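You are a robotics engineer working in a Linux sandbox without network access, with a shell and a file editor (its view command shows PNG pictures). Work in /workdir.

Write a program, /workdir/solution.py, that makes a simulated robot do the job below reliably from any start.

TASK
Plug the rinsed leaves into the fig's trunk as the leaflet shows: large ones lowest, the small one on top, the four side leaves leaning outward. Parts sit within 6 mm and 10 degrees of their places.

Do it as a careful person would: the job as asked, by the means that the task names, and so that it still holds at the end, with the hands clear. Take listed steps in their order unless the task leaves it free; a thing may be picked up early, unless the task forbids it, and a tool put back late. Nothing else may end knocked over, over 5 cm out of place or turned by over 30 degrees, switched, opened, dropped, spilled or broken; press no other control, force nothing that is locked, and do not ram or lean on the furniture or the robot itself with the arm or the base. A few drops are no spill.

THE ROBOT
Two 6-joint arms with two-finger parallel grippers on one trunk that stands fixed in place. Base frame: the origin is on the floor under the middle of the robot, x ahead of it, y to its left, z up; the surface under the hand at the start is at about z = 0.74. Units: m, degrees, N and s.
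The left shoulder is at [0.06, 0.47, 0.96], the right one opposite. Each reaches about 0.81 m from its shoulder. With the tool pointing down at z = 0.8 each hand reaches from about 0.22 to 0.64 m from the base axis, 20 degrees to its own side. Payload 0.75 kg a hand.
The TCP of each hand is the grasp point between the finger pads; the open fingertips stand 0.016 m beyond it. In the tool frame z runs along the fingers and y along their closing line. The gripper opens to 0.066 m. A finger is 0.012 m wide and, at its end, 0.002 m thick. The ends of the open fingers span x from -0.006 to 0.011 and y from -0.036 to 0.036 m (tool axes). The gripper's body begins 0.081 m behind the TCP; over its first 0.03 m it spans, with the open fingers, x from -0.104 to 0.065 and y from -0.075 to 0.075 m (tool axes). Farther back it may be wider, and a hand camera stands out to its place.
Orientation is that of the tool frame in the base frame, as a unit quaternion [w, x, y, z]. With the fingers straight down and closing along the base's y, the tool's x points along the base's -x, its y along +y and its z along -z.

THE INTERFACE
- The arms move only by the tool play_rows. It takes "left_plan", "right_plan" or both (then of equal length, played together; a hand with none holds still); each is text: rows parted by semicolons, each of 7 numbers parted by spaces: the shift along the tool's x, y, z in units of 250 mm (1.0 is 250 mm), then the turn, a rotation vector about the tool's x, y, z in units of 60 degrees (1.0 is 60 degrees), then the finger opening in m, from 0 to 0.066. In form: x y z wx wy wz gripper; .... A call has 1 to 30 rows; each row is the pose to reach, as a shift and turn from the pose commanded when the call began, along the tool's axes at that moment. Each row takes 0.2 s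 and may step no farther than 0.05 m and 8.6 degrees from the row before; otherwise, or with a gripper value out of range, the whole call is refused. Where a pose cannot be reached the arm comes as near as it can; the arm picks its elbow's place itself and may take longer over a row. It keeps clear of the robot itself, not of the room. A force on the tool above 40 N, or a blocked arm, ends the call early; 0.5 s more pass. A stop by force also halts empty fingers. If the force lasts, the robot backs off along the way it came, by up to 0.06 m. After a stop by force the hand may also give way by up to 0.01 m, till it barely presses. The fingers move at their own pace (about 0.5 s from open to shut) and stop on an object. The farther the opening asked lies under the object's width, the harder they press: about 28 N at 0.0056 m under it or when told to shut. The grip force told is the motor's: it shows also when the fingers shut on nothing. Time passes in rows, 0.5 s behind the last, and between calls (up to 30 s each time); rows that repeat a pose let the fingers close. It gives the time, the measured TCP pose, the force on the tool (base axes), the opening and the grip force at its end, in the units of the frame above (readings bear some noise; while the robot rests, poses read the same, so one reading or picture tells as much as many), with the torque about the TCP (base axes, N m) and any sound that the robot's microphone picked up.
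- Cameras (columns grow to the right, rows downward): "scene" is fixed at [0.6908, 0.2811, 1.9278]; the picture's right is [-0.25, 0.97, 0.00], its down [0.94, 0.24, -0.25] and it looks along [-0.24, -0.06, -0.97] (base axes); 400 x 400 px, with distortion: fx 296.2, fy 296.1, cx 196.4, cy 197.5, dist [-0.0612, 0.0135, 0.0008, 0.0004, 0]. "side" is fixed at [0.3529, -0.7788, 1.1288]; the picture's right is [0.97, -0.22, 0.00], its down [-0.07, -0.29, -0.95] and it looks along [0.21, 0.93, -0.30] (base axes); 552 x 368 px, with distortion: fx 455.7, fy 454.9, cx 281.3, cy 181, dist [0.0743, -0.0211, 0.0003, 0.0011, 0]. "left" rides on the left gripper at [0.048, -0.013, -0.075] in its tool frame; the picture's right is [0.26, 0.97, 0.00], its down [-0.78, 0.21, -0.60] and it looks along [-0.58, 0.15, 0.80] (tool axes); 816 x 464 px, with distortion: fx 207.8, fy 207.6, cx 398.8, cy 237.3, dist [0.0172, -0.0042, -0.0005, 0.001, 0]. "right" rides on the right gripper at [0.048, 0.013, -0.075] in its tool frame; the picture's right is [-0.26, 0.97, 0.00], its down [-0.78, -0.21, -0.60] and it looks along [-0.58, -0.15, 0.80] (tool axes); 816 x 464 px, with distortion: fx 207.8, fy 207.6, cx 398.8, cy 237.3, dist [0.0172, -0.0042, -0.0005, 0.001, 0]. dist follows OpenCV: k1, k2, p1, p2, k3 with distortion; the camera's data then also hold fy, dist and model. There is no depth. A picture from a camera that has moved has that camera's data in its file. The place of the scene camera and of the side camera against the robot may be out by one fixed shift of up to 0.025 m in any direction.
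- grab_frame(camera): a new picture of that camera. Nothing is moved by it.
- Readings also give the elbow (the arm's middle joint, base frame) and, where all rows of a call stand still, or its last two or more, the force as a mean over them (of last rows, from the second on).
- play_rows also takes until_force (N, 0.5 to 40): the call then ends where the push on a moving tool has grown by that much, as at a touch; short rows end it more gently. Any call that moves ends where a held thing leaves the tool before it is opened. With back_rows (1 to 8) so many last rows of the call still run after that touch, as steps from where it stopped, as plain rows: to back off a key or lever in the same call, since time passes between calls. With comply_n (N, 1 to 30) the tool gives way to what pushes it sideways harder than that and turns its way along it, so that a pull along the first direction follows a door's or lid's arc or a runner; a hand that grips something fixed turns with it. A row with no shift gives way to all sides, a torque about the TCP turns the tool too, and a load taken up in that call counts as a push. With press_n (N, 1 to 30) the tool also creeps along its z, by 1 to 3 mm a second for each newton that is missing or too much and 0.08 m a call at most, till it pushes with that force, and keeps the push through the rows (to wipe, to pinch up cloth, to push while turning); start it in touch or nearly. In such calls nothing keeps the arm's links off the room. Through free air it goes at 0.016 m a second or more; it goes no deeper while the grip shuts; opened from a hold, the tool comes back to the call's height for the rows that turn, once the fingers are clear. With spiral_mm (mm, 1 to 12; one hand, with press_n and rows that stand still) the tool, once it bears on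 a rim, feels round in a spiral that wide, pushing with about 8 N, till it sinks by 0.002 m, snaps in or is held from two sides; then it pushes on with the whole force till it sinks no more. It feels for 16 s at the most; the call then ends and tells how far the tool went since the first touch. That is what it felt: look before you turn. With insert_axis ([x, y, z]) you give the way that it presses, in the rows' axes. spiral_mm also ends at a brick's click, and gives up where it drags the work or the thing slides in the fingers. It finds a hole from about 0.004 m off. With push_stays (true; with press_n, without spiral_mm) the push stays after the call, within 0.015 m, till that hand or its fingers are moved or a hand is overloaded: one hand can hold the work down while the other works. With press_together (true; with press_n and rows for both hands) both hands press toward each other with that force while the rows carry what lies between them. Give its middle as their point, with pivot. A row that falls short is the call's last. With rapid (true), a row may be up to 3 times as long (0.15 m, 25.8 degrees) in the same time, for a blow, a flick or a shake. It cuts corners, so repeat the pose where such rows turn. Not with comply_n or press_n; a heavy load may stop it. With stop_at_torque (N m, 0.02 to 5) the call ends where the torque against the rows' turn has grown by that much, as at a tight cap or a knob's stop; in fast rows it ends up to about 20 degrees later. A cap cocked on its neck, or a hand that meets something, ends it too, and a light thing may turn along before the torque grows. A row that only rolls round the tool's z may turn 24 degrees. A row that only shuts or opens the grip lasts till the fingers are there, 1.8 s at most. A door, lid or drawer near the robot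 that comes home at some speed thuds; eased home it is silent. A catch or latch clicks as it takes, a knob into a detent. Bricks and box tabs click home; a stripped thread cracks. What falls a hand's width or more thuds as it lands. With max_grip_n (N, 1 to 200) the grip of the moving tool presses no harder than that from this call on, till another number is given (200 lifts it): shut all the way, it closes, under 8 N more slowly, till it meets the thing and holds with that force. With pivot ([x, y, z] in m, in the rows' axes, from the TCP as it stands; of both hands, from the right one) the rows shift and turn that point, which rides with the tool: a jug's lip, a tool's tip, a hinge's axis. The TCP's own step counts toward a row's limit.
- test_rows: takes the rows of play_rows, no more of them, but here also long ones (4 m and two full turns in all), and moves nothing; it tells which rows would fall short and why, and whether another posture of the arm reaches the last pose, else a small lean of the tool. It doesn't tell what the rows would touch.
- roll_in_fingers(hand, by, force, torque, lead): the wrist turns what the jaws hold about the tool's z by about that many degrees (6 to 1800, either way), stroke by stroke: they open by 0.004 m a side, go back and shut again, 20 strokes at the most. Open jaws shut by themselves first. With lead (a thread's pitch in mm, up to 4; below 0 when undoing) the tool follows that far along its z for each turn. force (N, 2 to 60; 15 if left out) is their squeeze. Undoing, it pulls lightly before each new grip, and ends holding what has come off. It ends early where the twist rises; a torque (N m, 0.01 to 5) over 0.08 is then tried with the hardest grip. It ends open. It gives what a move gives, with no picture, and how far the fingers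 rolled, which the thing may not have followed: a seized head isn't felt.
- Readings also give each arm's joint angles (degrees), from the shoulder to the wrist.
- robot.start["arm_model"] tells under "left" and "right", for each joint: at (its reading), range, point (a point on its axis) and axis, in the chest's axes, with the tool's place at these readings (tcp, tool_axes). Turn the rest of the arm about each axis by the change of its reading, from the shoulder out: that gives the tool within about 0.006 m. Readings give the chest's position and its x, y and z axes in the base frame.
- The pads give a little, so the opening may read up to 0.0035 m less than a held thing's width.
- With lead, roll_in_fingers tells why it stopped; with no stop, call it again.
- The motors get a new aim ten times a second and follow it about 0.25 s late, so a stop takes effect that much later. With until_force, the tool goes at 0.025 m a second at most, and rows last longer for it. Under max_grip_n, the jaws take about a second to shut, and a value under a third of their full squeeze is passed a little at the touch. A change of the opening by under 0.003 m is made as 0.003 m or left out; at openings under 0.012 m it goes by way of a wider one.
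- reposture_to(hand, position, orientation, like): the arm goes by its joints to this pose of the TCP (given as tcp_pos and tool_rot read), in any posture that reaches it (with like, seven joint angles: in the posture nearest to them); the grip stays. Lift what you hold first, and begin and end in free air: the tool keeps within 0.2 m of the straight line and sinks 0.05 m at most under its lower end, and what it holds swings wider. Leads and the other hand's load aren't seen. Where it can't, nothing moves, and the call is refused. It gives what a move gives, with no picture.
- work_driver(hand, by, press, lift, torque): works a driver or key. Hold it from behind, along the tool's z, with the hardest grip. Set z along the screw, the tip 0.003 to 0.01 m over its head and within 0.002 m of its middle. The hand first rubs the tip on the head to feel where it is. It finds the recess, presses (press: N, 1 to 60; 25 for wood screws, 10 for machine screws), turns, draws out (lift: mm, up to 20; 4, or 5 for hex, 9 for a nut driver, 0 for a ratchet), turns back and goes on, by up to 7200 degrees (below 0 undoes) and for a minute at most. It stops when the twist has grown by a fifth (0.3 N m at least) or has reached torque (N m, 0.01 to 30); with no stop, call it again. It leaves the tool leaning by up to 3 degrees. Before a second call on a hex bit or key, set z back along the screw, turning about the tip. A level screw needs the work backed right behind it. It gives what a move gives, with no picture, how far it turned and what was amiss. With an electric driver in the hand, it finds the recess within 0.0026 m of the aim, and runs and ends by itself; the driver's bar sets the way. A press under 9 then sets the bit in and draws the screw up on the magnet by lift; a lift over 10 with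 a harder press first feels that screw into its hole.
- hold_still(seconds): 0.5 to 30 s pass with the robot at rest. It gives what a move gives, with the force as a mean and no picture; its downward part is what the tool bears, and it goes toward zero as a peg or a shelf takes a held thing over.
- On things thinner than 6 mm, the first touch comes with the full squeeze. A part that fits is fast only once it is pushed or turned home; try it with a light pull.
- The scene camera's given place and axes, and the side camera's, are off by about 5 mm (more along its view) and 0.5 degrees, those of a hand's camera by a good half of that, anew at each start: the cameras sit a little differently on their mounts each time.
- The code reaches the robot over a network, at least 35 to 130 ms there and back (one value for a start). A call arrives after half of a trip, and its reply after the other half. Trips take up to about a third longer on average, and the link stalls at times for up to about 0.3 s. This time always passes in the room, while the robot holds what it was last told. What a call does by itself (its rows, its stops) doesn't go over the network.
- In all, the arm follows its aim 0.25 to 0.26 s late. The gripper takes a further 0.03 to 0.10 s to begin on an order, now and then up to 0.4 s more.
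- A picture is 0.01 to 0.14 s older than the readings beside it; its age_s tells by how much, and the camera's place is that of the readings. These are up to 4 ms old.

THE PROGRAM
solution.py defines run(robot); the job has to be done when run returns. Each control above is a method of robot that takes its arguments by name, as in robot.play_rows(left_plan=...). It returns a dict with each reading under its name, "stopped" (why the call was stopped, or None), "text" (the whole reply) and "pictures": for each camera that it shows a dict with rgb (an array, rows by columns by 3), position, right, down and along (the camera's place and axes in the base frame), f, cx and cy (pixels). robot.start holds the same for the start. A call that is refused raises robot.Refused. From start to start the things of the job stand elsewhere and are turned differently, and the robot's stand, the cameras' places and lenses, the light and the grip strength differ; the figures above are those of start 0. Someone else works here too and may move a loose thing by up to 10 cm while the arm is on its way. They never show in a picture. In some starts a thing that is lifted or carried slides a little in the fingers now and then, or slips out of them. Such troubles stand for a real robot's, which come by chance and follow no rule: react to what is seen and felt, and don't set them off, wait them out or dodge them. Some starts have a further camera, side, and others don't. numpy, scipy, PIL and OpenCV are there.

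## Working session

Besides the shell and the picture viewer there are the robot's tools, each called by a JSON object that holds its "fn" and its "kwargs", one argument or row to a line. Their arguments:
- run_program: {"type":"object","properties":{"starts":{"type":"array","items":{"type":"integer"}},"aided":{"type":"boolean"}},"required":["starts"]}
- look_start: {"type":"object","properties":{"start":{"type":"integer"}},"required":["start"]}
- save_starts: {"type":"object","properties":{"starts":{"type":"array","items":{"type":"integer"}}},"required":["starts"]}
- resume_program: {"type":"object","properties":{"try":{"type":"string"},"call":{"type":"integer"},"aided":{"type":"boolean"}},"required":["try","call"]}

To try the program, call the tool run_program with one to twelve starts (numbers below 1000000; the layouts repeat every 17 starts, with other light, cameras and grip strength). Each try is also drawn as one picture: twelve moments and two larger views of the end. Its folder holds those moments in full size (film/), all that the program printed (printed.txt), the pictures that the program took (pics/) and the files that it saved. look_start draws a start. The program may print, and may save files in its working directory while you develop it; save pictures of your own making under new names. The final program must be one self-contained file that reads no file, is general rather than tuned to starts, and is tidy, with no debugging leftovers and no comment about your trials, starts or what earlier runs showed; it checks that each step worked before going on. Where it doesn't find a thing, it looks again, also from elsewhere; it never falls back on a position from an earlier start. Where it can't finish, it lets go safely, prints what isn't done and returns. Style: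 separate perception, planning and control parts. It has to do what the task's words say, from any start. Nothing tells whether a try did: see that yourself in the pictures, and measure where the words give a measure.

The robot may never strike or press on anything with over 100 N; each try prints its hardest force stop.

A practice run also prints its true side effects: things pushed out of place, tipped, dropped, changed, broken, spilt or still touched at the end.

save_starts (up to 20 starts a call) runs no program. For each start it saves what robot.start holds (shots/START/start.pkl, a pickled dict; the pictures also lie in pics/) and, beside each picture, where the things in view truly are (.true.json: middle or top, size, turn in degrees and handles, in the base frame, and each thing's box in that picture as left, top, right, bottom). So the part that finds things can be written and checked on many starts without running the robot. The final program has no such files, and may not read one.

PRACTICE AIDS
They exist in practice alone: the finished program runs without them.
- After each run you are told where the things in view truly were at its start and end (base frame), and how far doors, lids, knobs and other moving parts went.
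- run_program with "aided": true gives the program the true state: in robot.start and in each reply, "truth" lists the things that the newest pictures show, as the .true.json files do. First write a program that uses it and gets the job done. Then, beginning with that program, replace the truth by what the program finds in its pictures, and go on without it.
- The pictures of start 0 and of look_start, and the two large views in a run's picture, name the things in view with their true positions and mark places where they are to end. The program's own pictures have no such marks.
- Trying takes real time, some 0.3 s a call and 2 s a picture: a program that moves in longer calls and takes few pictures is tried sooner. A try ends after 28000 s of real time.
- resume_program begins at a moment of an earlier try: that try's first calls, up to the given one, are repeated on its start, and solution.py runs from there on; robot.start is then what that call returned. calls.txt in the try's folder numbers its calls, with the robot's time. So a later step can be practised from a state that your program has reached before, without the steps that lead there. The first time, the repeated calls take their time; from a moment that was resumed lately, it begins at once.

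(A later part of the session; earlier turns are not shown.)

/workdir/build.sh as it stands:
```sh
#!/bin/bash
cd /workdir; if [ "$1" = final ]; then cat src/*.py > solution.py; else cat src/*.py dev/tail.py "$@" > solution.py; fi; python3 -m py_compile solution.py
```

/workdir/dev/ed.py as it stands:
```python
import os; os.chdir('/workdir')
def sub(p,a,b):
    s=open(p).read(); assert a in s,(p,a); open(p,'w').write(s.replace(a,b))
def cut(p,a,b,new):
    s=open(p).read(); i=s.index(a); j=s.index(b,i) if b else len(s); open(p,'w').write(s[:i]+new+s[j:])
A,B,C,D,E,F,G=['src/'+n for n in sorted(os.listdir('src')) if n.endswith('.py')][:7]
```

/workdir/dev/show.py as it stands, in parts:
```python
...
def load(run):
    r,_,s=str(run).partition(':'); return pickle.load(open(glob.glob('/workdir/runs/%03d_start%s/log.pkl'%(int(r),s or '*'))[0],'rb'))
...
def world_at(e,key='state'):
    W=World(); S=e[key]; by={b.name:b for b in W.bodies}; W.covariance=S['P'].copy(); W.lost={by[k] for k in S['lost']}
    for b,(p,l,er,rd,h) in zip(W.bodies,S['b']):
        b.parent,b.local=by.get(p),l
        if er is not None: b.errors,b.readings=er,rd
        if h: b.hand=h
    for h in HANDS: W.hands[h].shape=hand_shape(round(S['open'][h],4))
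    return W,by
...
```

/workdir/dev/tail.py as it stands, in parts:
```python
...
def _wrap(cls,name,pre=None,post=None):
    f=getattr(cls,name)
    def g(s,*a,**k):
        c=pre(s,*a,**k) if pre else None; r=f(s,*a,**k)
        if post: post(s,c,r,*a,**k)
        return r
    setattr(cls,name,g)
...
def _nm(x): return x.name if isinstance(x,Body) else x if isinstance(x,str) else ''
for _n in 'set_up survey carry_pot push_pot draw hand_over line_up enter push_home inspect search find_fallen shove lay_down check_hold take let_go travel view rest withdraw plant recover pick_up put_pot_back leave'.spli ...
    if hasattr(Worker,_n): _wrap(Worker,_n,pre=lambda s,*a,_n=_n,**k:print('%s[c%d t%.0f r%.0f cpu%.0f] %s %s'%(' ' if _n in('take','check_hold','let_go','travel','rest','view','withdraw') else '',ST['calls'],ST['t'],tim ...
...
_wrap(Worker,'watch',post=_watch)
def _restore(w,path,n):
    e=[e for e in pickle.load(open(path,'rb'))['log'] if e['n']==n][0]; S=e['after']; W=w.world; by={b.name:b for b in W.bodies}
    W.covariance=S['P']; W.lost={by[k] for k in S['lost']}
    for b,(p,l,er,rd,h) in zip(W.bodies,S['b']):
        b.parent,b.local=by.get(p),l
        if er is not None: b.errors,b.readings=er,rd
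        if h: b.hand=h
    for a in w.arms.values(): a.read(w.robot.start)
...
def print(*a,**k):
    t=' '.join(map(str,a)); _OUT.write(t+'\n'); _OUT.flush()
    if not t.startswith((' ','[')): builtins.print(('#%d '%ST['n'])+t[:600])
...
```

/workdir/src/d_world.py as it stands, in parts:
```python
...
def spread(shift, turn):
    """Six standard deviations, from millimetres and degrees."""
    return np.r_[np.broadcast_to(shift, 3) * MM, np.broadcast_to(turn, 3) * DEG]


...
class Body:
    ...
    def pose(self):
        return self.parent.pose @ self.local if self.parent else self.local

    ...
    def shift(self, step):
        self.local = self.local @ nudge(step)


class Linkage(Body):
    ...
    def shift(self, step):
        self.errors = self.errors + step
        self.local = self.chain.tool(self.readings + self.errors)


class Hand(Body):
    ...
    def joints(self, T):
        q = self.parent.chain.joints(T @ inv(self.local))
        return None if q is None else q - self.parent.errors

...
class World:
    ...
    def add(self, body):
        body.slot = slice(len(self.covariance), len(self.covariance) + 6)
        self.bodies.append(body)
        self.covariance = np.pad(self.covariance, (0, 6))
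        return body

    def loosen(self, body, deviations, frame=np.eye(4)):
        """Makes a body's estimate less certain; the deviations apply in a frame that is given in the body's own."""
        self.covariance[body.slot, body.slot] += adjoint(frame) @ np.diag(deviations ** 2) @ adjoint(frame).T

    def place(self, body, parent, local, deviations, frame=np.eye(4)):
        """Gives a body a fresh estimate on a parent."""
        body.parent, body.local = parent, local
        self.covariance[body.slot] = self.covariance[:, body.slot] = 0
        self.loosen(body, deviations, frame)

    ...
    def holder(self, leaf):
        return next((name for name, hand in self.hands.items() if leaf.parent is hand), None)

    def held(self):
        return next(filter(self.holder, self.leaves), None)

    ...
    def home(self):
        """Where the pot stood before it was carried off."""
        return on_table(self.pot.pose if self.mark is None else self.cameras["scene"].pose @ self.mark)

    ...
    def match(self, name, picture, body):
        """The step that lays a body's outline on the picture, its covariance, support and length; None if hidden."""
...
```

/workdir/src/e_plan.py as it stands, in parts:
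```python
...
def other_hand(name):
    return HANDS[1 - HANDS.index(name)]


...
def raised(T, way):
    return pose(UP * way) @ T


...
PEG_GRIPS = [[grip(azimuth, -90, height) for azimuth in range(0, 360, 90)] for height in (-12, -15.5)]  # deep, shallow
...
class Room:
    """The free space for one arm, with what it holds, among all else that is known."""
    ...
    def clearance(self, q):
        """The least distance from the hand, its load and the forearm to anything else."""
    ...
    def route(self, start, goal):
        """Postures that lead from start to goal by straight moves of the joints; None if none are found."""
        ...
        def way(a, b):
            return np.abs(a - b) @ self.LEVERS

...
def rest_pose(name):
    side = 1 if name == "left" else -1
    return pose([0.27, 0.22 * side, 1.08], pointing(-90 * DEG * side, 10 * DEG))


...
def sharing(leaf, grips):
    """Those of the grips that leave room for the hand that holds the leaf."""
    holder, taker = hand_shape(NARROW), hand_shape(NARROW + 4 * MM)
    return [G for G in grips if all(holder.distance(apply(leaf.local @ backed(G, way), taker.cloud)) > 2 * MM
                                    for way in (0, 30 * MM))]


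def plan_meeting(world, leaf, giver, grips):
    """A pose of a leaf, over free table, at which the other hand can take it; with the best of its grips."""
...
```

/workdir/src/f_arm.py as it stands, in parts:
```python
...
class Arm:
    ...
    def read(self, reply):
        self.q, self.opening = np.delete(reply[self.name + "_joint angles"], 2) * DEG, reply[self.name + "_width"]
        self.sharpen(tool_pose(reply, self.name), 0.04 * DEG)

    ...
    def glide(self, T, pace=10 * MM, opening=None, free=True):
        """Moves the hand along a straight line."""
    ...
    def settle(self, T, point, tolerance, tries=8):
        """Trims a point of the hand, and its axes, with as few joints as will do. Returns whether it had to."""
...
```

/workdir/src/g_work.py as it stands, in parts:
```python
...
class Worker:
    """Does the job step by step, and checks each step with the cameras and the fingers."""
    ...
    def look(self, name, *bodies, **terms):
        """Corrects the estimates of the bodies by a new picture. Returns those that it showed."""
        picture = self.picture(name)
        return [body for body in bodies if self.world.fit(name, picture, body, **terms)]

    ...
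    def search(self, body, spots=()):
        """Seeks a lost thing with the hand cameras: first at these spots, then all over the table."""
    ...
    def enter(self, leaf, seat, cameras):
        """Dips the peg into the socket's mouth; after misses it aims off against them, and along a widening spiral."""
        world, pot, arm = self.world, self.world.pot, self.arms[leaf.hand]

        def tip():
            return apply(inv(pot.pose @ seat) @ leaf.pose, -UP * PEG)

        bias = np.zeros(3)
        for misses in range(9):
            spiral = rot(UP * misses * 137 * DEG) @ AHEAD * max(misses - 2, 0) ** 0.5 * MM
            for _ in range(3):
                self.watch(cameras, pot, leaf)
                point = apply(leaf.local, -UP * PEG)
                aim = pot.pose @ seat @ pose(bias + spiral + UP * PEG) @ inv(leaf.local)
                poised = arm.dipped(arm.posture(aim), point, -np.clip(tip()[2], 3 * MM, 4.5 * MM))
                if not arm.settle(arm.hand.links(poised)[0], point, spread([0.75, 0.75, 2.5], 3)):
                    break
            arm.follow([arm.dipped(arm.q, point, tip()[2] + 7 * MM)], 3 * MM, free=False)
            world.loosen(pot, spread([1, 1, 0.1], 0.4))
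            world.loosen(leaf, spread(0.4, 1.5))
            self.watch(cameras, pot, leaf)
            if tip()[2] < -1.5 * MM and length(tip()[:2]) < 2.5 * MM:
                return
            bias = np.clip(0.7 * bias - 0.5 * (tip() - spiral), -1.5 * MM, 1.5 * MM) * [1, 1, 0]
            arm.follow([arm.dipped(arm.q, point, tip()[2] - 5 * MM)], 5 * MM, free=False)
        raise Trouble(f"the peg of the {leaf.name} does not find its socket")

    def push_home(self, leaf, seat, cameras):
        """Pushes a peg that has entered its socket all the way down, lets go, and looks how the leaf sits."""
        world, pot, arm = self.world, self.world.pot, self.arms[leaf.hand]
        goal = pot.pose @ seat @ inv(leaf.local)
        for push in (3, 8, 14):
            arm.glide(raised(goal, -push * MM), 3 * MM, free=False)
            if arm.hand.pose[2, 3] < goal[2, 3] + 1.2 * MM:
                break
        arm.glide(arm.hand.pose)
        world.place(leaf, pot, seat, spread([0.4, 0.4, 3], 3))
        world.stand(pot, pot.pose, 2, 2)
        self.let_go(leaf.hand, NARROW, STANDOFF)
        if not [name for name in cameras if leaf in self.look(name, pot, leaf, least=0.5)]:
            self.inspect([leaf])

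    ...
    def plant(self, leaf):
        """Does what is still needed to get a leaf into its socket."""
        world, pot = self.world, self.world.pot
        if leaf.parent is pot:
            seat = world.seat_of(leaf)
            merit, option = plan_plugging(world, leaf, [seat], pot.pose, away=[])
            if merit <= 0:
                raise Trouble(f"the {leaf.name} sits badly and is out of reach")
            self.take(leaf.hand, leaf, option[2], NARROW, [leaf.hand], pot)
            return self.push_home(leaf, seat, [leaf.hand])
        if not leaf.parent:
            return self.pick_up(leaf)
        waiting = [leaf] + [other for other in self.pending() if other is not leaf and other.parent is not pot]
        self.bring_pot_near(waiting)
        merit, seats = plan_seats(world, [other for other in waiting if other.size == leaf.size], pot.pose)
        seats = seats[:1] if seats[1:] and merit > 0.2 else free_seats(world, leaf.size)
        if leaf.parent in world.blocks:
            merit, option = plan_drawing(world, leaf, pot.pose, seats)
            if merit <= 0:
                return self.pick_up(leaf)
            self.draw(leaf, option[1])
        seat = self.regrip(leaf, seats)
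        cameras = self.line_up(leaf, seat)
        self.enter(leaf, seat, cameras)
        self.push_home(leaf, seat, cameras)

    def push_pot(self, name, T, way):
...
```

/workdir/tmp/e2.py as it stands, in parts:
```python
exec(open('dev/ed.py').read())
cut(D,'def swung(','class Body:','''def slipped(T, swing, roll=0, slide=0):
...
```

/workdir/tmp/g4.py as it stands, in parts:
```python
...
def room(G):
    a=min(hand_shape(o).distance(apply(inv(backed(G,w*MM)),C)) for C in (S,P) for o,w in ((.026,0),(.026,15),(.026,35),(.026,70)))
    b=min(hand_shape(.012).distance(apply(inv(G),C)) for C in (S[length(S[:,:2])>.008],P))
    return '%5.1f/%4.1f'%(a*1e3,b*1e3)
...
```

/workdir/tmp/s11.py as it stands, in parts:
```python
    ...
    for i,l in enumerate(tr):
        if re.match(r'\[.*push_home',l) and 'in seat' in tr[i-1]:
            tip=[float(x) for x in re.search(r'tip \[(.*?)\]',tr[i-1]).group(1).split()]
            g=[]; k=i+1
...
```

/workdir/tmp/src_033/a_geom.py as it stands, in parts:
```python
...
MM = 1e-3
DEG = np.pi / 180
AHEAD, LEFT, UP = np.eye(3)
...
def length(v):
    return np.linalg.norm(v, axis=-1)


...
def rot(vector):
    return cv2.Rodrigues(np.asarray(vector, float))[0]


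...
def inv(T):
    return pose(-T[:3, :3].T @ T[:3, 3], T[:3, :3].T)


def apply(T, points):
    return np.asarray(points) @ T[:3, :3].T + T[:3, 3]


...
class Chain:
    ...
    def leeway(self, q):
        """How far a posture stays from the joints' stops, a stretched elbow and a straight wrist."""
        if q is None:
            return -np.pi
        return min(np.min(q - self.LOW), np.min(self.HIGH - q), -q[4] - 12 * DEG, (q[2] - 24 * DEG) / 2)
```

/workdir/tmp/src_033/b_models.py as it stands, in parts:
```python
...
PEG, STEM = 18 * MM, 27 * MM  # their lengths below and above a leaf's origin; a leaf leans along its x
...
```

```bash
cd /workdir && python3 - <<'E'
exec(open('dev/ed.py').read())
sub(G,'''        """Dips the peg into the socket's mouth; after misses it aims off against them, and along a widening spiral."""''',
'''        """Dips the peg into the socket and pushes it home; after misses it aims off against them, and in a spiral."""''')
sub(G,'''            if tip()[2] < -1.5 * MM and length(tip()[:2]) < 2.5 * MM:
                return
            bias = np.clip(0.7 * bias - 0.5 * (tip() - spiral), -1.5 * MM, 1.5 * MM) * [1, 1, 0]
''','''            bias = np.clip(0.7 * bias - 0.5 * (tip() - spiral), -1.5 * MM, 1.5 * MM) * [1, 1, 0]
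            if tip()[2] < -1.5 * MM and length(tip()[:2]) < 2.5 * MM and self.push_home(leaf, seat):
                return
''')
cut(G,'''    def push_home(self, leaf, seat, cameras):''','''        world.place(leaf, pot, seat, spread([0.4''','''    def push_home(self, leaf, seat):
        """Pushes a peg down, harder and harder. Returns whether it went into its socket."""
        arm, goal = self.arms[leaf.hand], self.world.pot.pose @ seat @ inv(leaf.local)
        for push in (3, 8, 14):
            arm.glide(raised(goal, -push * MM), 3 * MM, free=False)
            if arm.hand.pose[2, 3] < goal[2, 3] + 1.2 * MM:
                break
        arm.glide(arm.hand.pose)
        return arm.hand.pose[2, 3] < goal[2, 3] + 0.6 * PEG

    def release(self, leaf, seat, cameras):
        """Lets go of a leaf that is in its socket, and looks how it sits."""
        world, pot = self.world, self.world.pot
''')
sub(G,'''            return self.push_home(leaf, seat, [leaf.hand])''','''            self.push_home(leaf, seat)
            return self.release(leaf, seat, [leaf.hand])''')
sub(G,'''        self.push_home(leaf, seat, cameras)
''','''        self.release(leaf, seat, cameras)
''')
sub('dev/tail.py',"enter push_home inspect","enter push_home release inspect")
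E
./build.sh; awk 'length>120' src/*.py; grep -n "def enter" -A52 src/g_work.py; grep -n "514\|515" runs/035_start89/calls.txt | cut -c1-120 | head
```

```text
341:    def enter(self, leaf, seat, cameras):
342-        """Dips the peg into the socket and pushes it home; after misses it aims off against them, and in a spiral."""
343-        world, pot, arm = self.world, self.world.pot, self.arms[leaf.hand]
344-
345-        def tip():
346-            return apply(inv(pot.pose @ seat) @ leaf.pose, -UP * PEG)
347-
348-        bias = np.zeros(3)
349-        for misses in range(9):
350-            spiral = rot(UP * misses * 137 * DEG) @ AHEAD * max(misses - 2, 0) ** 0.5 * MM
351-            for _ in range(3):
352-                self.watch(cameras, pot, leaf)
353-                point = apply(leaf.local, -UP * PEG)
354-                aim = pot.pose @ seat @ pose(bias + spiral + UP * PEG) @ inv(leaf.local)
355-                poised = arm.dipped(arm.posture(aim), point, -np.clip(tip()[2], 3 * MM, 4.5 * MM))
356-                if not arm.settle(arm.hand.links(poised)[0], point, spread([0.75, 0.75, 2.5], 3)):
357-                    break
358-            arm.follow([arm.dipped(arm.q, point, tip()[2] + 7 * MM)], 3 * MM, free=False)
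359-            world.loosen(pot, spread([1, 1, 0.1], 0.4))
360-            world.loosen(leaf, spread(0.4, 1.5))
361-            self.watch(cameras, pot, leaf)
362-            bias = np.clip(0.7 * bias - 0.5 * (tip() - spiral), -1.5 * MM, 1.5 * MM) * [1, 1, 0]
363-            if tip()[2] < -1.5 * MM and length(tip()[:2]) < 2.5 * MM and self.push_home(leaf, seat):
364-                return
365-            arm.follow([arm.dipped(arm.q, point, tip()[2] - 5 * MM)], 5 * MM, free=False)
366-        raise Trouble(f"the peg of the {leaf.name} does not find its socket")
367-
368-    def push_home(self, leaf, seat):
369-        """Pushes a peg down, harder and harder. Returns whether it went into its socket."""
370-        arm, goal = self.arms[leaf.hand], self.world.pot.pose @ seat @ inv(leaf.local)
371-        for push in (3, 8, 14):
372-            arm.glide(raised(goal, -push * MM), 3 * MM, free=False)
373-            if arm.hand.pose[2, 3] < goal[2, 3] + 1.2 * MM:
374-                break
375-        arm.glide(arm.hand.pose)
376-        return arm.hand.pose[2, 3] < goal[2, 3] + 0.6 * PEG
377-
378-    def release(self, leaf, seat, cameras):
379-        """Lets go of a leaf that is in its socket, and looks how it sits."""
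380-        world, pot = self.world, self.world.pot
381-        world.place(leaf, pot, seat, spread([0.4, 0.4, 3], 3))
382-        world.stand(pot, pot.pose, 2, 2)
383-        self.let_go(leaf.hand, NARROW, STANDOFF)
384-        if not [name for name in cameras if leaf in self.look(name, pot, leaf, least=0.5)]:
385-            self.inspect([leaf])
386-
387-    def inspect(self, leaves):
388-        """Looks at leaves on the trunk from up to three places each; one that shows from none of them has fallen."""
389-        world, pot = self.world, self.world.pot
390-        for leaf in leaves:
391-            points = apply(leaf.pose, leaf.shape.cloud[::40])
392-            for name in (leaf.hand, other_hand(leaf.hand), leaf.hand):
393-                if self.view(name, points, 0.18) and leaf in self.look(name, pot, leaf, least=0.5):
365:365 515.8 s play_rows
514:514 715.9 s grab_frame
515:515 718.9 s play_rows
```

```bash
cd /workdir && cat > dev/tr6.py <<'E'

_ph=Worker.push_home; _done=set()
def _bad(s,leaf,seat):
    if leaf in _done: return _ph(s,leaf,seat)
    _done.add(leaf); arm=s.arms[leaf.hand]; off=pose(rot(UP*len(_done)*100*DEG)@AHEAD*3.5*MM)
    arm.glide(raised(arm.hand.pose,12*MM),free=False)
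    T=s.world.pot.pose@seat@off@inv(leaf.local)
    arm.glide(raised(T,PEG+4*MM)); arm.settle(raised(T,PEG+4*MM),apply(leaf.local,-UP*PEG),spread([.75,.75,2.5],3))
    r=_ph(s,leaf,seat@off); print('STAGED',leaf.name,r); return r
Worker.push_home=_bad
E
./build.sh dev/tr6.py
```

```text
(no output)
```

{"fn": "run_program", "kwargs": {
  "starts": [89,91,96,97]
}}

```text
start 89: the program ran to its end; ended at 1088 s after 733 calls; force stops 0; side effects: none; picture: runs/036_start89/film.png
truly, at the start (base frame, m): potted fig trunk middle [0.605, -0.067, 0.829], turned -124.0 degrees; medium fig leaf middle [0.534, 0.294, 0.8], turned -10.0 degrees; small fig leaf middle [0.494, 0.194, 0.801], turned -10.0 degrees; large fig leaf middle [0.52, 0.083, 0.795], turned -10.0 degrees; large fig leaf middle [0.564, -0.269, 0.795], turned -28.0 degrees; medium fig leaf middle [0.496, -0.352, 0.8], turned -28.0 degrees; drying block middle [0.48, 0.196, 0.751], turned -100.0 degrees; drying block middle [0.488, -0.288, 0.751], turned -118.0 degrees
truly, at the end (base frame, m): potted fig trunk middle [0.584, -0.056, 0.829], turned -127.0 degrees; medium fig leaf middle [0.53, -0.019, 0.923], turned 143.0 degrees; small fig leaf middle [0.573, -0.048, 0.957], turned 143.0 degrees; large fig leaf middle [0.636, 0.013, 0.891], turned 53.0 degrees; large fig leaf middle [0.532, -0.125, 0.891], turned -127.0 degrees; medium fig leaf middle [0.637, -0.096, 0.923], turned -37.0 degrees; drying block middle [0.478, 0.202, 0.751], turned -99.0 degrees; drying block middle [0.487, -0.289, 0.751], turned -118.0 degrees
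#52 STAGED large leaf of the long block True
#97 STAGED large leaf of the short block True
#108 Trying again: the right hand missed the large leaf of the short block.
#203 STAGED medium leaf of the long block False
#256 STAGED medium leaf of the short block False
#285 STAGED small leaf of the long block False
#302 undone [] back True [23.  2.] END calls 733 pics 302 t 1087.7 real 1207 cpu 173

start 91: the program ran to its end; ended at 836 s after 603 calls; force stops 0; side effects: none; picture: runs/036_start91/film.png
truly, at the start (base frame, m): potted fig trunk middle [0.582, -0.028, 0.829], turned -66.0 degrees; medium fig leaf middle [0.513, 0.351, 0.8], turned 18.0 degrees; small fig leaf middle [0.524, 0.244, 0.801], turned 18.0 degrees; large fig leaf middle [0.598, 0.158, 0.795], turned 18.0 degrees; large fig leaf middle [0.546, -0.189, 0.795], turned -27.0 degrees; medium fig leaf middle [0.479, -0.273, 0.8], turned -27.0 degrees; drying block middle [0.47, -0.209, 0.751], turned -117.0 degrees
truly, at the end (base frame, m): potted fig trunk middle [0.581, -0.033, 0.829], turned -67.0 degrees; medium fig leaf middle [0.642, -0.009, 0.923], turned 23.0 degrees; small fig leaf middle [0.595, -0.029, 0.957], turned 23.0 degrees; large fig leaf middle [0.545, 0.045, 0.891], turned 113.0 degrees; large fig leaf middle [0.617, -0.112, 0.891], turned -67.0 degrees; medium fig leaf middle [0.521, -0.06, 0.923], turned -157.0 degrees; drying block middle [0.469, -0.21, 0.751], turned -117.0 degrees; drying block middle [0.511, 0.24, 0.751], turned -72.0 degrees
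#53 STAGED large leaf of the long block False
#108 STAGED large leaf of the short block True
#156 STAGED medium leaf of the long block False
#213 STAGED medium leaf of the short block True
#234 STAGED small leaf of the long block False
#252 undone [] back True [5. 1.] END calls 603 pics 252 t 836.3 real 956 cpu 130

start 96: the program ran to its end; ended at 845 s after 578 calls; force stops 0; side effects: none; picture: runs/036_start96/film.png
truly, at the start (base frame, m): potted fig trunk middle [0.583, -0.018, 0.829], turned -104.0 degrees; medium fig leaf middle [0.486, 0.242, 0.8], turned -27.0 degrees; small fig leaf middle [0.418, 0.159, 0.801], turned -27.0 degrees; large fig leaf middle [0.411, 0.045, 0.795], turned -27.0 degrees; large fig leaf middle [0.499, -0.191, 0.795], turned -11.0 degrees; medium fig leaf middle [0.458, -0.29, 0.8], turned -11.0 degrees; drying block middle [0.405, 0.165, 0.751], turned -117.0 degrees; drying block middle [0.432, -0.231, 0.751], turned -101.0 degrees
truly, at the end (base frame, m): potted fig trunk middle [0.576, -0.015, 0.829], turned -105.0 degrees; medium fig leaf middle [0.513, 0.002, 0.923], turned 165.0 degrees; small fig leaf middle [0.562, -0.011, 0.957], turned 165.0 degrees; large fig leaf middle [0.599, 0.069, 0.891], turned 75.0 degrees; large fig leaf middle [0.552, -0.097, 0.891], turned -105.0 degrees; medium fig leaf middle [0.639, -0.032, 0.923], turned -15.0 degrees; drying block middle [0.4, 0.174, 0.751], turned -118.0 degrees; drying block middle [0.432, -0.231, 0.751], turned -101.0 degrees
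#56 STAGED large leaf of the long block True
#106 STAGED large leaf of the short block True
#152 STAGED medium leaf of the long block False
#210 STAGED medium leaf of the short block True
#229 STAGED small leaf of the long block False
#249 undone [] back True [8. 2.] END calls 578 pics 249 t 844.6 real 953 cpu 132

start 97: the program ran to its end; ended at 1013 s after 646 calls; force stops 0; side effects: none; picture: runs/036_start97/film.png
truly, at the start (base frame, m): potted fig trunk middle [0.628, -0.093, 0.829], turned -60.0 degrees; medium fig leaf middle [0.518, 0.262, 0.8], turned -6.0 degrees; small fig leaf middle [0.483, 0.16, 0.801], turned -6.0 degrees; large fig leaf middle [0.515, 0.051, 0.795], turned -6.0 degrees; large fig leaf middle [0.48, -0.251, 0.795], turned -33.0 degrees; medium fig leaf middle [0.405, -0.328, 0.8], turned -33.0 degrees; drying block middle [0.403, -0.263, 0.751], turned -123.0 degrees; drying block middle [0.469, 0.162, 0.751], turned -96.0 degrees
truly, at the end (base frame, m): potted fig trunk middle [0.622, -0.095, 0.829], turned -59.0 degrees; medium fig leaf middle [0.678, -0.06, 0.923], turned 31.0 degrees; small fig leaf middle [0.634, -0.087, 0.957], turned 31.0 degrees; large fig leaf middle [0.578, -0.021, 0.891], turned 121.0 degrees; large fig leaf middle [0.666, -0.17, 0.891], turned -59.0 degrees; medium fig leaf middle [0.566, -0.129, 0.923], turned -149.0 degrees; drying block middle [0.402, -0.264, 0.751], turned -123.0 degrees; drying block middle [0.467, 0.163, 0.751], turned -97.0 degrees
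#51 STAGED large leaf of the long block False
#103 STAGED large leaf of the short block True
#145 STAGED medium leaf of the long block True
#242 STAGED medium leaf of the short block True
#260 STAGED small leaf of the long block False
#276 undone [] back True [7. 0.] END calls 646 pics 276 t 1013.4 real 1127 cpu 167
```

```bash
cd /workdir && for s in 89 97; do echo == $s; grep -E "^\[|Trying|STAGED" runs/036_start$s/trace.txt | grep -v "survey\|hand_over\|line_up\|draw\|enter" | cut -c1-100; done; grep -B9 -A22 "STAGED large leaf of the short" runs/036_start89/trace.txt | cut -c1-130;  grep -B9 -A12 "STAGED medium leaf of the long" runs/036_start97/trace.txt | cut -c1-130
```

```text
== 89
[c0 t0 r2 cpu2] set_up 
[c11 t17 r39 cpu14] plant large leaf of the long block
[c11 t17 r54 cpu23] carry_pot 
[c126 t207 r241 cpu49] push_home large leaf of the long block
STAGED large leaf of the long block True
[c128 t211 r244 cpu49] release large leaf of the long block
[c134 t217 r251 cpu50] plant large leaf of the short block
[c225 t338 r391 cpu68] push_home large leaf of the short block
STAGED large leaf of the short block True
[c229 t348 r401 cpu68] release large leaf of the short block
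[c234 t354 r408 cpu69] inspect 
[c237 t360 r413 cpu70] plant large leaf of the short block
Trying again: the right hand missed the large leaf of the short block.
[c283 t425 r470 cpu72] recover 
[c290 t439 r477 cpu73] plant large leaf of the short block
[c290 t439 r477 cpu73] pick_up large leaf of the short block
[c290 t439 r477 cpu73] find_fallen large leaf of the short block
[c308 t482 r521 cpu93] plant large leaf of the short block
[c380 t575 r634 cpu110] push_home large leaf of the short block
[c382 t579 r638 cpu110] release large leaf of the short block
[c388 t586 r645 cpu111] plant medium leaf of the long block
[c481 t711 r790 cpu130] push_home medium leaf of the long block
STAGED medium leaf of the long block False
[c495 t732 r817 cpu132] push_home medium leaf of the long block
[c497 t736 r821 cpu132] release medium leaf of the long block
[c503 t742 r828 cpu133] plant medium leaf of the short block
[c598 t874 r985 cpu151] push_home medium leaf of the short block
STAGED medium leaf of the short block False
[c621 t904 r1021 cpu154] push_home medium leaf of the short block
[c623 t909 r1028 cpu154] release medium leaf of the short block
[c633 t930 r1043 cpu155] plant small leaf of the long block
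[c671 t990 r1110 cpu165] push_home small leaf of the long block
STAGED small leaf of the long block False
[c686 t1011 r1143 cpu167] push_home small leaf of the long block
[c688 t1016 r1147 cpu167] release small leaf of the long block
[c698 t1036 r1162 cpu169] put_pot_back 
[c698 t1036 r1162 cpu169] carry_pot 
[c729 t1084 r1206 cpu173] inspect 
[c729 t1084 r1206 cpu173] leave 
[c729 t1084 r1206 cpu173] recover 
== 97
[c0 t0 r2 cpu2] set_up 
[c11 t17 r34 cpu13] plant large leaf of the long block
[c11 t17 r51 cpu21] carry_pot 
[c121 t191 r217 cpu39] push_home large leaf of the long block
STAGED large leaf of the long block False
[c135 t211 r242 cpu42] push_home large leaf of the long block
[c137 t216 r246 cpu42] release large leaf of the long block
[c143 t222 r253 cpu43] plant large leaf of the short block
[c240 t371 r418 cpu65] push_home large leaf of the short block
STAGED large leaf of the short block True
[c243 t378 r423 cpu65] release large leaf of the short block
[c249 t384 r430 cpu66] plant medium leaf of the long block
[c330 t505 r558 cpu83] push_home medium leaf of the long block
STAGED medium leaf of the long block True
[c334 t516 r567 cpu83] release medium leaf of the long block
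[c339 t523 r575 cpu83] inspect 
[c347 t535 r587 cpu86] plant medium leaf of the long block
[c347 t535 r587 cpu86] pick_up medium leaf of the long block
[c347 t535 r587 cpu86] find_fallen medium leaf of the long block
[c366 t592 r648 cpu115] plant medium leaf of the long block
[c441 t697 r773 cpu130] push_home medium leaf of the long block
[c443 t702 r777 cpu130] release medium leaf of the long block
[c449 t708 r784 cpu131] plant medium leaf of the short block
[c543 t842 r950 cpu149] push_home medium leaf of the short block
STAGED medium leaf of the short block True
[c546 t850 r959 cpu149] release medium leaf of the short block
[c552 t856 r966 cpu150] plant small leaf of the long block
[c585 t917 r1030 cpu157] push_home small leaf of the long block
STAGED small leaf of the long block False
[c605 t945 r1064 cpu160] push_home small leaf of the long block
[c607 t950 r1069 cpu160] release small leaf of the long block
[c613 t956 r1077 cpu162] put_pot_back 
[c613 t956 r1077 cpu162] carry_pot 
[c642 t1010 r1125 cpu167] inspect 
[c642 t1010 r1125 cpu167] leave 
[c642 t1010 r1125 cpu167] recover 
    in seat [ 0.5 -0.3 12.   0.5  2.  -1.1] tip [-0.2 -0.1 -6. ] pot tilt 0.2
    glide r [-1.6 -0.2 -2.8  0.4] F [ 3.  2. -5.]
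    glide r [-1.  -0.4 -0.3  0.2] F [-5. -3.  1.]
    settle [-1.  -0.4 -0.3  0.2] x2 [ 1.1 -0.2  0.8  1.4]
[c225 t338 r391 cpu68] push_home large leaf of the short block
    glide r [ 3.7  3.7 19.3  2.6] F [-5. -4. 15.]
    glide r [ 2.6  3.8 13.   2.3] F [ 3.  3. 10.]
    glide r [ 1.3  3.5 11.9  1.9] F [ 1.  4. 10.]
    glide r [-0.1  0.2  0.4  0.2] F [-1.  0. -1.]
STAGED large leaf of the short block True
[c229 t348 r401 cpu68] release large leaf of the short block
 [c229 t348 r401 cpu68] let_go right
    grip r 0.016 -> 0.016
    glide r [ 0.2  0.5 -1.4  0.3] F [ 4.  4. -5.]
    glide r [-0.4  0.4 -0.   0.2] F [ 4.  3. -5.]
   #98 r sees pot: True n288 s0.88 m1 [ 0.3 -1.1 -0.3 -0.4 -0.4  0.3]
   #98 r sees large leaf : False n81 s0.33 m4 [-0.1  0.3 -5.8 -1.  -0.6 -0.3]
   #99 l sees pot: True n338 s0.88 m4 [-1.8  2.1  1.2  1.2  0.6 -0.3]
   #99 l sees large leaf : False n130 s0.10 m5 [ 0.  -0.  -6.6  0.8  1.1 -0.1]
[c234 t354 r408 cpu69] inspect 
 [c234 t354 r408 cpu69] view right
   #100 r sees pot: True n271 s0.92 m1 [-2.4 -1.5  2.7 -0.2  0.3 -0.6]
   #100 r sees large leaf : True n186 s0.77 WIDE(0.51) m22 [-10.8   5.9 -12.1   8.1   8.3  -6. ]
[c236 t360 r412 cpu69] survey 
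   #101 s sees pot: True n248 s0.80 m0 [-0.6  0.5 -0.1  0.1 -0.  -0. ]
   #101 s sees long block: True n170 s0.89 m1 [-0.2 -0.2  0.5  0.   0.  -0. ]
   #101 s sees short block: True n83 s0.62 m0 [-0.1 -0.1  0.2  0.  -0.  -0. ]
[c237 t360 r413 cpu70] plant large leaf of the short block
 [c237 t360 r413 cpu70] take right large leaf of the short block pot
 [c237 t360 r413 cpu70] travel right
   #102 r sees pot: True n200 s0.87 m6 [ 8.   4.1  6.8  0.6 -1.4  1.5]
    glide r [-0.9  0.1  0.6  0.1] F [-4. -3.  2.]
    in seat [-0.3  0.1 14.7  0.5  0.1 -1.3] tip [-0.4  0.3 -3.3] pot tilt 0.1
    glide l [ 0.8  0.9 -6.3  0.4] F [ 8. -5. -5.]
    glide l [ 0.9 -0.1 -4.2  0.4] F [11. -7. -4.]
    settle [ 0.9 -0.1 -4.2  0.4] x2 [ 0.7 -0.3  0.9  1.5]
[c330 t505 r558 cpu83] push_home medium leaf of the long block
    glide l [ 2.4 -1.6 20.1  1.9] F [-2.  2.  8.]
    glide l [ 3.1 -1.7 24.6  2.3] F [ 2. -0. 13.]
    glide l [ 4.2  0.8 12.   1.2] F [-7.  5. 10.]
    glide l [-0.   0.1  0.5  0. ] F [ 5. -3. -1.]
STAGED medium leaf of the long block True
[c334 t516 r567 cpu83] release medium leaf of the long block
 [c334 t516 r567 cpu83] let_go left
    grip l 0.016 -> 0.0164
    glide l [-0.4  0.1 -4.   0.4] F [11. -6. -5.]
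    glide l [ 0.6 -0.5 -2.4  0.3] F [ 9. -5. -5.]
   #146 l sees pot: True n323 s0.87 m5 [-1.6 -1.4  0.1  0.1 -0.4  4.1]
   #146 l sees medium leaf: False n69 s0.14 m0 [-0.1  0.1 -0.4  1.3  0.2 -1.2]
   #147 r sees pot: True n358 s0.93 m1 [-1.4  0.2 -0.3  0.3  0.3  0.3]
   #147 r sees medium leaf: False n118 s0.09 m1 [-0.  -0.1 -1.1  2.3  0.7 -0.8]
[c339 t523 r575 cpu83] inspect 
 [c339 t523 r575 cpu83] view left
   #148 l sees pot: True n240 s0.84 m1 [-1.6 -1.3 -1.1 -0.2  0.6  0.3]
```

```bash
cd /workdir && python3 - <<'E'
import glob,re,numpy as np
R=[]
for f in sorted(glob.glob('runs/03[0345]_start*/trace.txt')):
    tr=open(f).read().split('\n')
    for i,l in enumerate(tr):
        if re.match(r'\[.*push_home',l):
            g=[]; k=i+1
            while 'glide' in tr[k]: g.append([float(x) for x in re.search(r'\[(.*?)\]',tr[k]).group(1).split()]); k+=1
            if len(g)>1: R.append((round(float(np.hypot(g[-2][0]+g[-1][0],g[-2][1]+g[-1][1])),1),g[-2][3],f[5:16]))
print(np.percentile([r[0] for r in R],[50,90,99]),sorted(R)[-8:])
exec(open('dev/ed.py').read())
sub(G,'''            if tip()[2] < -1.5 * MM and length(tip()[:2]) < 2.5 * MM and self.push_home(leaf, seat):
                return
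''','''            if tip()[2] < -1.5 * MM and length(tip()[:2]) < 2.5 * MM:
                self.push_home(leaf, seat)
                world.loosen(pot, spread([1, 1, 0.1], 1))
                for name in cameras:
                    self.look(name, pot, leaf)
                if tip()[2] < -0.4 * PEG and length(tip()[:2]) < 5 * MM:
                    return
''')
sub(G,'''        """Pushes a peg down, harder and harder. Returns whether it went into its socket."""''','''        """Pushes a peg down into its socket, harder if it does not go all the way."""''')
sub(G,'''        arm.glide(arm.hand.pose)
        return arm.hand.pose[2, 3] < goal[2, 3] + 0.6 * PEG
''','''        arm.glide(arm.hand.pose)
''')
s=open('dev/tail.py').read()
s=s.replace("def _restore(","""def _tip(s,leaf,seat,cameras): print('    TIP',np.round(apply(inv(s.world.pot.pose@seat)@leaf.pose,-UP*PEG)*1e3,1))
_wrap(Worker,'release',pre=_tip)
def _restore(""")
open('dev/tail.py','w').write(s)
E
sed -i 's/AHEAD\*3.5\*MM/AHEAD*4.5*MM/' dev/tr6.py; ./build.sh dev/tr6.py
```

```text
[0.8 1.6 3. ] [(2.5, 1.8, '030_start52'), (2.5, 2.1, '034_start81'), (2.9, 1.3, '030_start52'), (3.0, 1.6, '035_start90'), (3.0, 1.7, '030_start49'), (3.0, 1.9, '033_start81'), (3.3, 2.1, '033_start74'), (5.0, 3.0, '035_start89')]
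```

{"fn": "run_program", "kwargs": {
  "starts": [89,91,96,97]
}}

```text
start 89: the program ran to its end; ended at 1048 s after 711 calls; force stops 0; side effects: none; picture: runs/037_start89/film.png
truly, at the start (base frame, m): potted fig trunk middle [0.605, -0.067, 0.829], turned -124.0 degrees; medium fig leaf middle [0.534, 0.294, 0.8], turned -10.0 degrees; small fig leaf middle [0.494, 0.194, 0.801], turned -10.0 degrees; large fig leaf middle [0.52, 0.083, 0.795], turned -10.0 degrees; large fig leaf middle [0.564, -0.269, 0.795], turned -28.0 degrees; medium fig leaf middle [0.496, -0.352, 0.8], turned -28.0 degrees; drying block middle [0.48, 0.196, 0.751], turned -100.0 degrees; drying block middle [0.488, -0.288, 0.751], turned -118.0 degrees
truly, at the end (base frame, m): potted fig trunk middle [0.583, -0.074, 0.829], turned -120.0 degrees; medium fig leaf middle [0.525, -0.043, 0.923], turned 150.0 degrees; small fig leaf middle [0.57, -0.068, 0.957], turned 150.0 degrees; large fig leaf middle [0.624, 0.002, 0.891], turned 60.0 degrees; large fig leaf middle [0.54, -0.149, 0.891], turned -120.0 degrees; medium fig leaf middle [0.641, -0.104, 0.923], turned -30.0 degrees; drying block middle [0.488, -0.287, 0.751], turned -118.0 degrees; drying block middle [0.48, 0.197, 0.751], turned -100.0 degrees
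#54 STAGED large leaf of the long block None
#104 STAGED large leaf of the short block None
#166 STAGED medium leaf of the long block None
#184 Trying again: there is no free way for the right arm.
#225 STAGED medium leaf of the short block None
#285 STAGED small leaf of the long block None
#306 undone [] back True [23.  6.] END calls 711 pics 306 t 1047.9 real 1323 cpu 169

start 91: the program ran to its end; ended at 932 s after 644 calls; force stops 0; side effects: none; picture: runs/037_start91/film.png
truly, at the start (base frame, m): potted fig trunk middle [0.582, -0.028, 0.829], turned -66.0 degrees; medium fig leaf middle [0.513, 0.351, 0.8], turned 18.0 degrees; small fig leaf middle [0.524, 0.244, 0.801], turned 18.0 degrees; large fig leaf middle [0.598, 0.158, 0.795], turned 18.0 degrees; large fig leaf middle [0.546, -0.189, 0.795], turned -27.0 degrees; medium fig leaf middle [0.479, -0.273, 0.8], turned -27.0 degrees; drying block middle [0.47, -0.209, 0.751], turned -117.0 degrees
truly, at the end (base frame, m): potted fig trunk middle [0.58, -0.031, 0.829], turned -66.0 degrees; medium fig leaf middle [0.641, -0.006, 0.923], turned 24.0 degrees; small fig leaf middle [0.594, -0.027, 0.957], turned 24.0 degrees; large fig leaf middle [0.544, 0.048, 0.891], turned 114.0 degrees; large fig leaf middle [0.617, -0.109, 0.891], turned -66.0 degrees; medium fig leaf middle [0.52, -0.058, 0.923], turned -156.0 degrees; drying block middle [0.469, -0.21, 0.751], turned -117.0 degrees; drying block middle [0.51, 0.24, 0.751], turned -72.0 degrees
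#50 STAGED large leaf of the long block None
#110 STAGED large leaf of the short block None
#155 STAGED medium leaf of the long block None
#219 STAGED medium leaf of the short block None
#251 STAGED small leaf of the long block None
#273 undone [] back True [3. 2.] END calls 644 pics 273 t 931.5 real 1176 cpu 148

start 96: the program ran to its end; ended at 1039 s after 731 calls; force stops 0; side effects: none; picture: runs/037_start96/film.png
truly, at the start (base frame, m): potted fig trunk middle [0.583, -0.018, 0.829], turned -104.0 degrees; medium fig leaf middle [0.486, 0.242, 0.8], turned -27.0 degrees; small fig leaf middle [0.418, 0.159, 0.801], turned -27.0 degrees; large fig leaf middle [0.411, 0.045, 0.795], turned -27.0 degrees; large fig leaf middle [0.499, -0.191, 0.795], turned -11.0 degrees; medium fig leaf middle [0.458, -0.29, 0.8], turned -11.0 degrees; drying block middle [0.405, 0.165, 0.751], turned -117.0 degrees; drying block middle [0.432, -0.231, 0.751], turned -101.0 degrees
truly, at the end (base frame, m): potted fig trunk middle [0.577, -0.015, 0.829], turned -106.0 degrees; medium fig leaf middle [0.514, 0.002, 0.923], turned 164.0 degrees; small fig leaf middle [0.563, -0.011, 0.957], turned 164.0 degrees; large fig leaf middle [0.6, 0.068, 0.891], turned 74.0 degrees; large fig leaf middle [0.554, -0.098, 0.891], turned -106.0 degrees; medium fig leaf middle [0.641, -0.031, 0.923], turned -16.0 degrees; drying block middle [0.405, 0.165, 0.751], turned -117.0 degrees; drying block middle [0.431, -0.232, 0.751], turned -101.0 degrees
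#53 STAGED large leaf of the long block None
#113 STAGED large leaf of the short block None
#189 STAGED medium leaf of the long block None
#257 STAGED medium leaf of the short block None
#289 STAGED small leaf of the long block None
#311 undone [] back True [7. 0.] END calls 731 pics 311 t 1039.0 real 1317 cpu 159

start 97: the program ran to its end; ended at 921 s after 622 calls; force stops 0; side effects: none; picture: runs/037_start97/film.png
truly, at the start (base frame, m): potted fig trunk middle [0.628, -0.093, 0.829], turned -60.0 degrees; medium fig leaf middle [0.518, 0.262, 0.8], turned -6.0 degrees; small fig leaf middle [0.483, 0.16, 0.801], turned -6.0 degrees; large fig leaf middle [0.515, 0.051, 0.795], turned -6.0 degrees; large fig leaf middle [0.48, -0.251, 0.795], turned -33.0 degrees; medium fig leaf middle [0.405, -0.328, 0.8], turned -33.0 degrees; drying block middle [0.403, -0.263, 0.751], turned -123.0 degrees; drying block middle [0.469, 0.162, 0.751], turned -96.0 degrees
truly, at the end (base frame, m): potted fig trunk middle [0.624, -0.097, 0.829], turned -60.0 degrees; medium fig leaf middle [0.681, -0.063, 0.923], turned 30.0 degrees; small fig leaf middle [0.637, -0.089, 0.957], turned 30.0 degrees; large fig leaf middle [0.58, -0.022, 0.891], turned 120.0 degrees; large fig leaf middle [0.668, -0.171, 0.891], turned -60.0 degrees; medium fig leaf middle [0.568, -0.13, 0.923], turned -150.0 degrees; drying block middle [0.402, -0.264, 0.751], turned -123.0 degrees; drying block middle [0.468, 0.163, 0.751], turned -96.0 degrees
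#52 STAGED large leaf of the long block None
#108 STAGED large leaf of the short block None
#167 STAGED medium leaf of the long block None
#226 STAGED medium leaf of the short block None
#246 STAGED small leaf of the long block None
#268 undone [] back True [5. 0.] END calls 622 pics 268 t 920.7 real 1137 cpu 134
```

```bash
cd /workdir; for s in 89 91 96 97; do echo == $s; grep -E "^\[|Trying|STAGED|TIP" runs/037_start$s/trace.txt | grep -v "survey\|hand_over\|line_up\|draw\|enter\|plant\|release" | sed -E 's/^\[(c[0-9]+).*\] /\1 /; s/ leaf of.*//' | tr '\n' ';' | cut -c1-900; echo; done; grep -B6 "no free way" runs/037_start89/trace.txt | cut -c1-130; grep -h "no free way" runs/03*/printed.txt | wc -l
```

```text
== 89
c0 set_up ;c11 carry_pot ;c134 push_home large;STAGED large;    TIP [ -0.2  -2.1 -19.3];c239 push_home large;STAGED large;c261 push_home large;    TIP [ -0.4  -0.  -18.4];c379 push_home medium;STAGED medium;c398 push_home medium;    TIP [ -0.3  -0.  -17.9];Trying again: there is no free way for the right arm.;c422 recover ;c516 push_home medium;STAGED medium;c546 push_home medium;    TIP [ -0.4   0.5 -18. ];c654 push_home small;STAGED small;c678 push_home small;    TIP [ -1.    1.8 -17.6];c689 put_pot_back ;c689 push_pot left;c704 inspect ;c706 leave ;c706 recover ;

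== 91
c0 set_up ;c11 carry_pot ;c115 push_home large;STAGED large;c138 push_home large;    TIP [  2.2  -1.7 -20.1];c254 push_home large;STAGED large;    TIP [ -0.3   0.1 -18.4];c355 push_home medium;STAGED medium;c378 push_home medium;    TIP [ -0.6  -0.5 -17.9];c504 push_home medium;STAGED medium;c526 push_home medium;    TIP [ -0.2   0.2 -19.2];c575 push_home small;STAGED small;c597 push_home small;    TIP [ -0.7  -1.4 -19.1];c607 put_pot_back ;c607 carry_pot ;c640 inspect ;c640 leave ;c640 recover ;

== 96
c0 set_up ;c11 carry_pot ;c136 push_home large;STAGED large;    TIP [ -0.2   0.3 -18.3];c263 push_home large;STAGED large;c302 push_home large;    TIP [  0.    0.3 -17.9];c427 push_home medium;STAGED medium;c455 push_home medium;    TIP [ -0.7  -0.3 -17.5];c587 push_home medium;STAGED medium;c614 push_home medium;    TIP [ -0.6   0.6 -18.5];c665 push_home small;STAGED small;c682 push_home small;    TIP [ -0.4   0.3 -18.9];c692 put_pot_back ;c692 carry_pot ;c727 inspect ;c727 leave ;c727 recover ;

== 97
c0 set_up ;c11 carry_pot ;c124 push_home large;STAGED large;c157 push_home large;    TIP [  0.2   0.4 -18.9];c252 push_home large;STAGED large;c278 push_home large;    TIP [  0.4   0.3 -18.3];c387 push_home medium;STAGED medium;c412 push_home medium;    TIP [ -0.3  -0.5 -18.4];c517 push_home medium;STAGED medium;    TIP [ -0.    0.4 -18. ];c560 push_home small;STAGED small;c578 push_home small;    TIP [ -0.3  -0.3 -17.9];c588 put_pot_back ;c588 carry_pot ;c618 inspect ;c618 leave ;c618 recover ;

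    glide r [-0.  -0.  -1.2  0.2] F [ 4.  2. -5.]
   #184 r sees medium leaf: True n87 s0.87 m2 [-0.1  0.8  0.2 -1.2  2.  -3. ]
   #184 r sees short block: True n77 s1.00 m1 [-0.4 -0.  -0.6  0.  -0.1 -0.1]
[c421 t601 r741 cpu100] hand_over medium leaf of the short block
 [c421 t601 r742 cpu101] travel right
 [c421 t601 r742 cpu101] rest left
Trying again: there is no free way for the right arm.
5
```

```bash
cd /workdir && ./build.sh && cat > tmp/s12.py <<'E'
exec(open('/workdir/dev/show.py').read().split("if __name__")[0])
for run,n in (('37:89',184),('35:98',62),('34:84',162)):
    L={e['n']:e for e in load(run)['log']}; e=L[n]
    W,by=world_at(e,'after'); leaf=W.held(); name=W.holder(leaf); W.limit=W.home()[0,3]+.25
    o=W.hands[other_hand(name)]; o.parent.readings=o.joints(rest_pose(other_hand(name))); o.parent.shift(0)
    q=W.hands[name].parent.readings; room=Room(W,name)
    print(run,n,'start',np.round(q/DEG),'clear %.1f'%(room.clearance(q)*1e3),'leeway %.1f'%(room.chain.leeway(q)/DEG))
    for k in range(7):
        m,opt=plan_meeting(W,leaf,name,sharing(leaf,PEG_GRIPS[0])); g=W.hands[name].joints(opt[0]@inv(leaf.local)); t=time.time(); p=room.route(q,g)
        print('  ',np.round(g/DEG),'clear %.1f'%(room.clearance(g)*1e3),p and len(p),'%.1fs'%(time.time()-t))
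E
python3 tmp/s12.py
```

```text
37:89 184 start [ 41.  32. 126.  86. -59. -27.] clear 13.5 leeway 38.4
   [ 73.  14. 114.  87. -26.  68.] clear 40.0 3 0.7s
   [ 81.  23. 116.  69. -56.  85.] clear 29.8 4 1.1s
   [ 75.  27.  85. 136. -45.  13.] clear 39.9 4 0.6s
   [ 79.  21. 112.  75. -43.  63.] clear 30.3 5 0.9s
   [ 61.  28. 118.  -3. -52. 167.] clear 15.8 4 0.5s
   [ 72.  30.  94. 107. -39.  36.] clear 19.2 5 2.1s
   [ 78.  15. 115.  74. -48.  34.] clear 27.8 3 0.7s
35:98 62 start [ 32.  34. 121.  29. -39. -14.] clear 15.4 leeway 27.1
   [ 69.  29. 110.  13. -43. 148.] clear 37.3 4 1.4s
   [ 69.  22. 111.  12. -24. 144.] clear 40.0 4 0.7s
   [ 79.  30. 112.  62. -61.  81.] clear 16.4 3 0.4s
   [ 77.  17. 110.  69. -30.  82.] clear 22.1 4 1.0s
   [ 65.  28. 110.  -6. -28. 148.] clear 28.6 4 1.1s
   [ 74.  30.  93. 115. -28.  23.] clear 40.0 3 0.7s
   [ 74.  29. 104.  82. -39.  83.] clear 30.5 4 1.2s
34:84 162 start [ -9.  35. 119. -57. -43.  25.] clear 14.3 leeway 31.1
   [  51.   16.  111.  -93.  -33. -114.] clear 20.6 4 1.0s
   [  58.   19.   96. -141.  -27.  -67.] clear 16.6 3 1.5s
   [ 68.  23. 110.  26. -25. 111.] clear 24.4 4 2.7s
   [ 75.  21. 118.  58. -38.  76.] clear 20.8 4 2.9s
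   [ 70.  23. 110.  23. -29. 131.] clear 29.6 5 1.8s
   [ 68.  27. 108.  32. -19. 125.] clear 14.3 3 1.9s
   [ 77.  25. 110.  66. -47.  82.] clear 23.1 3 2.4s
```

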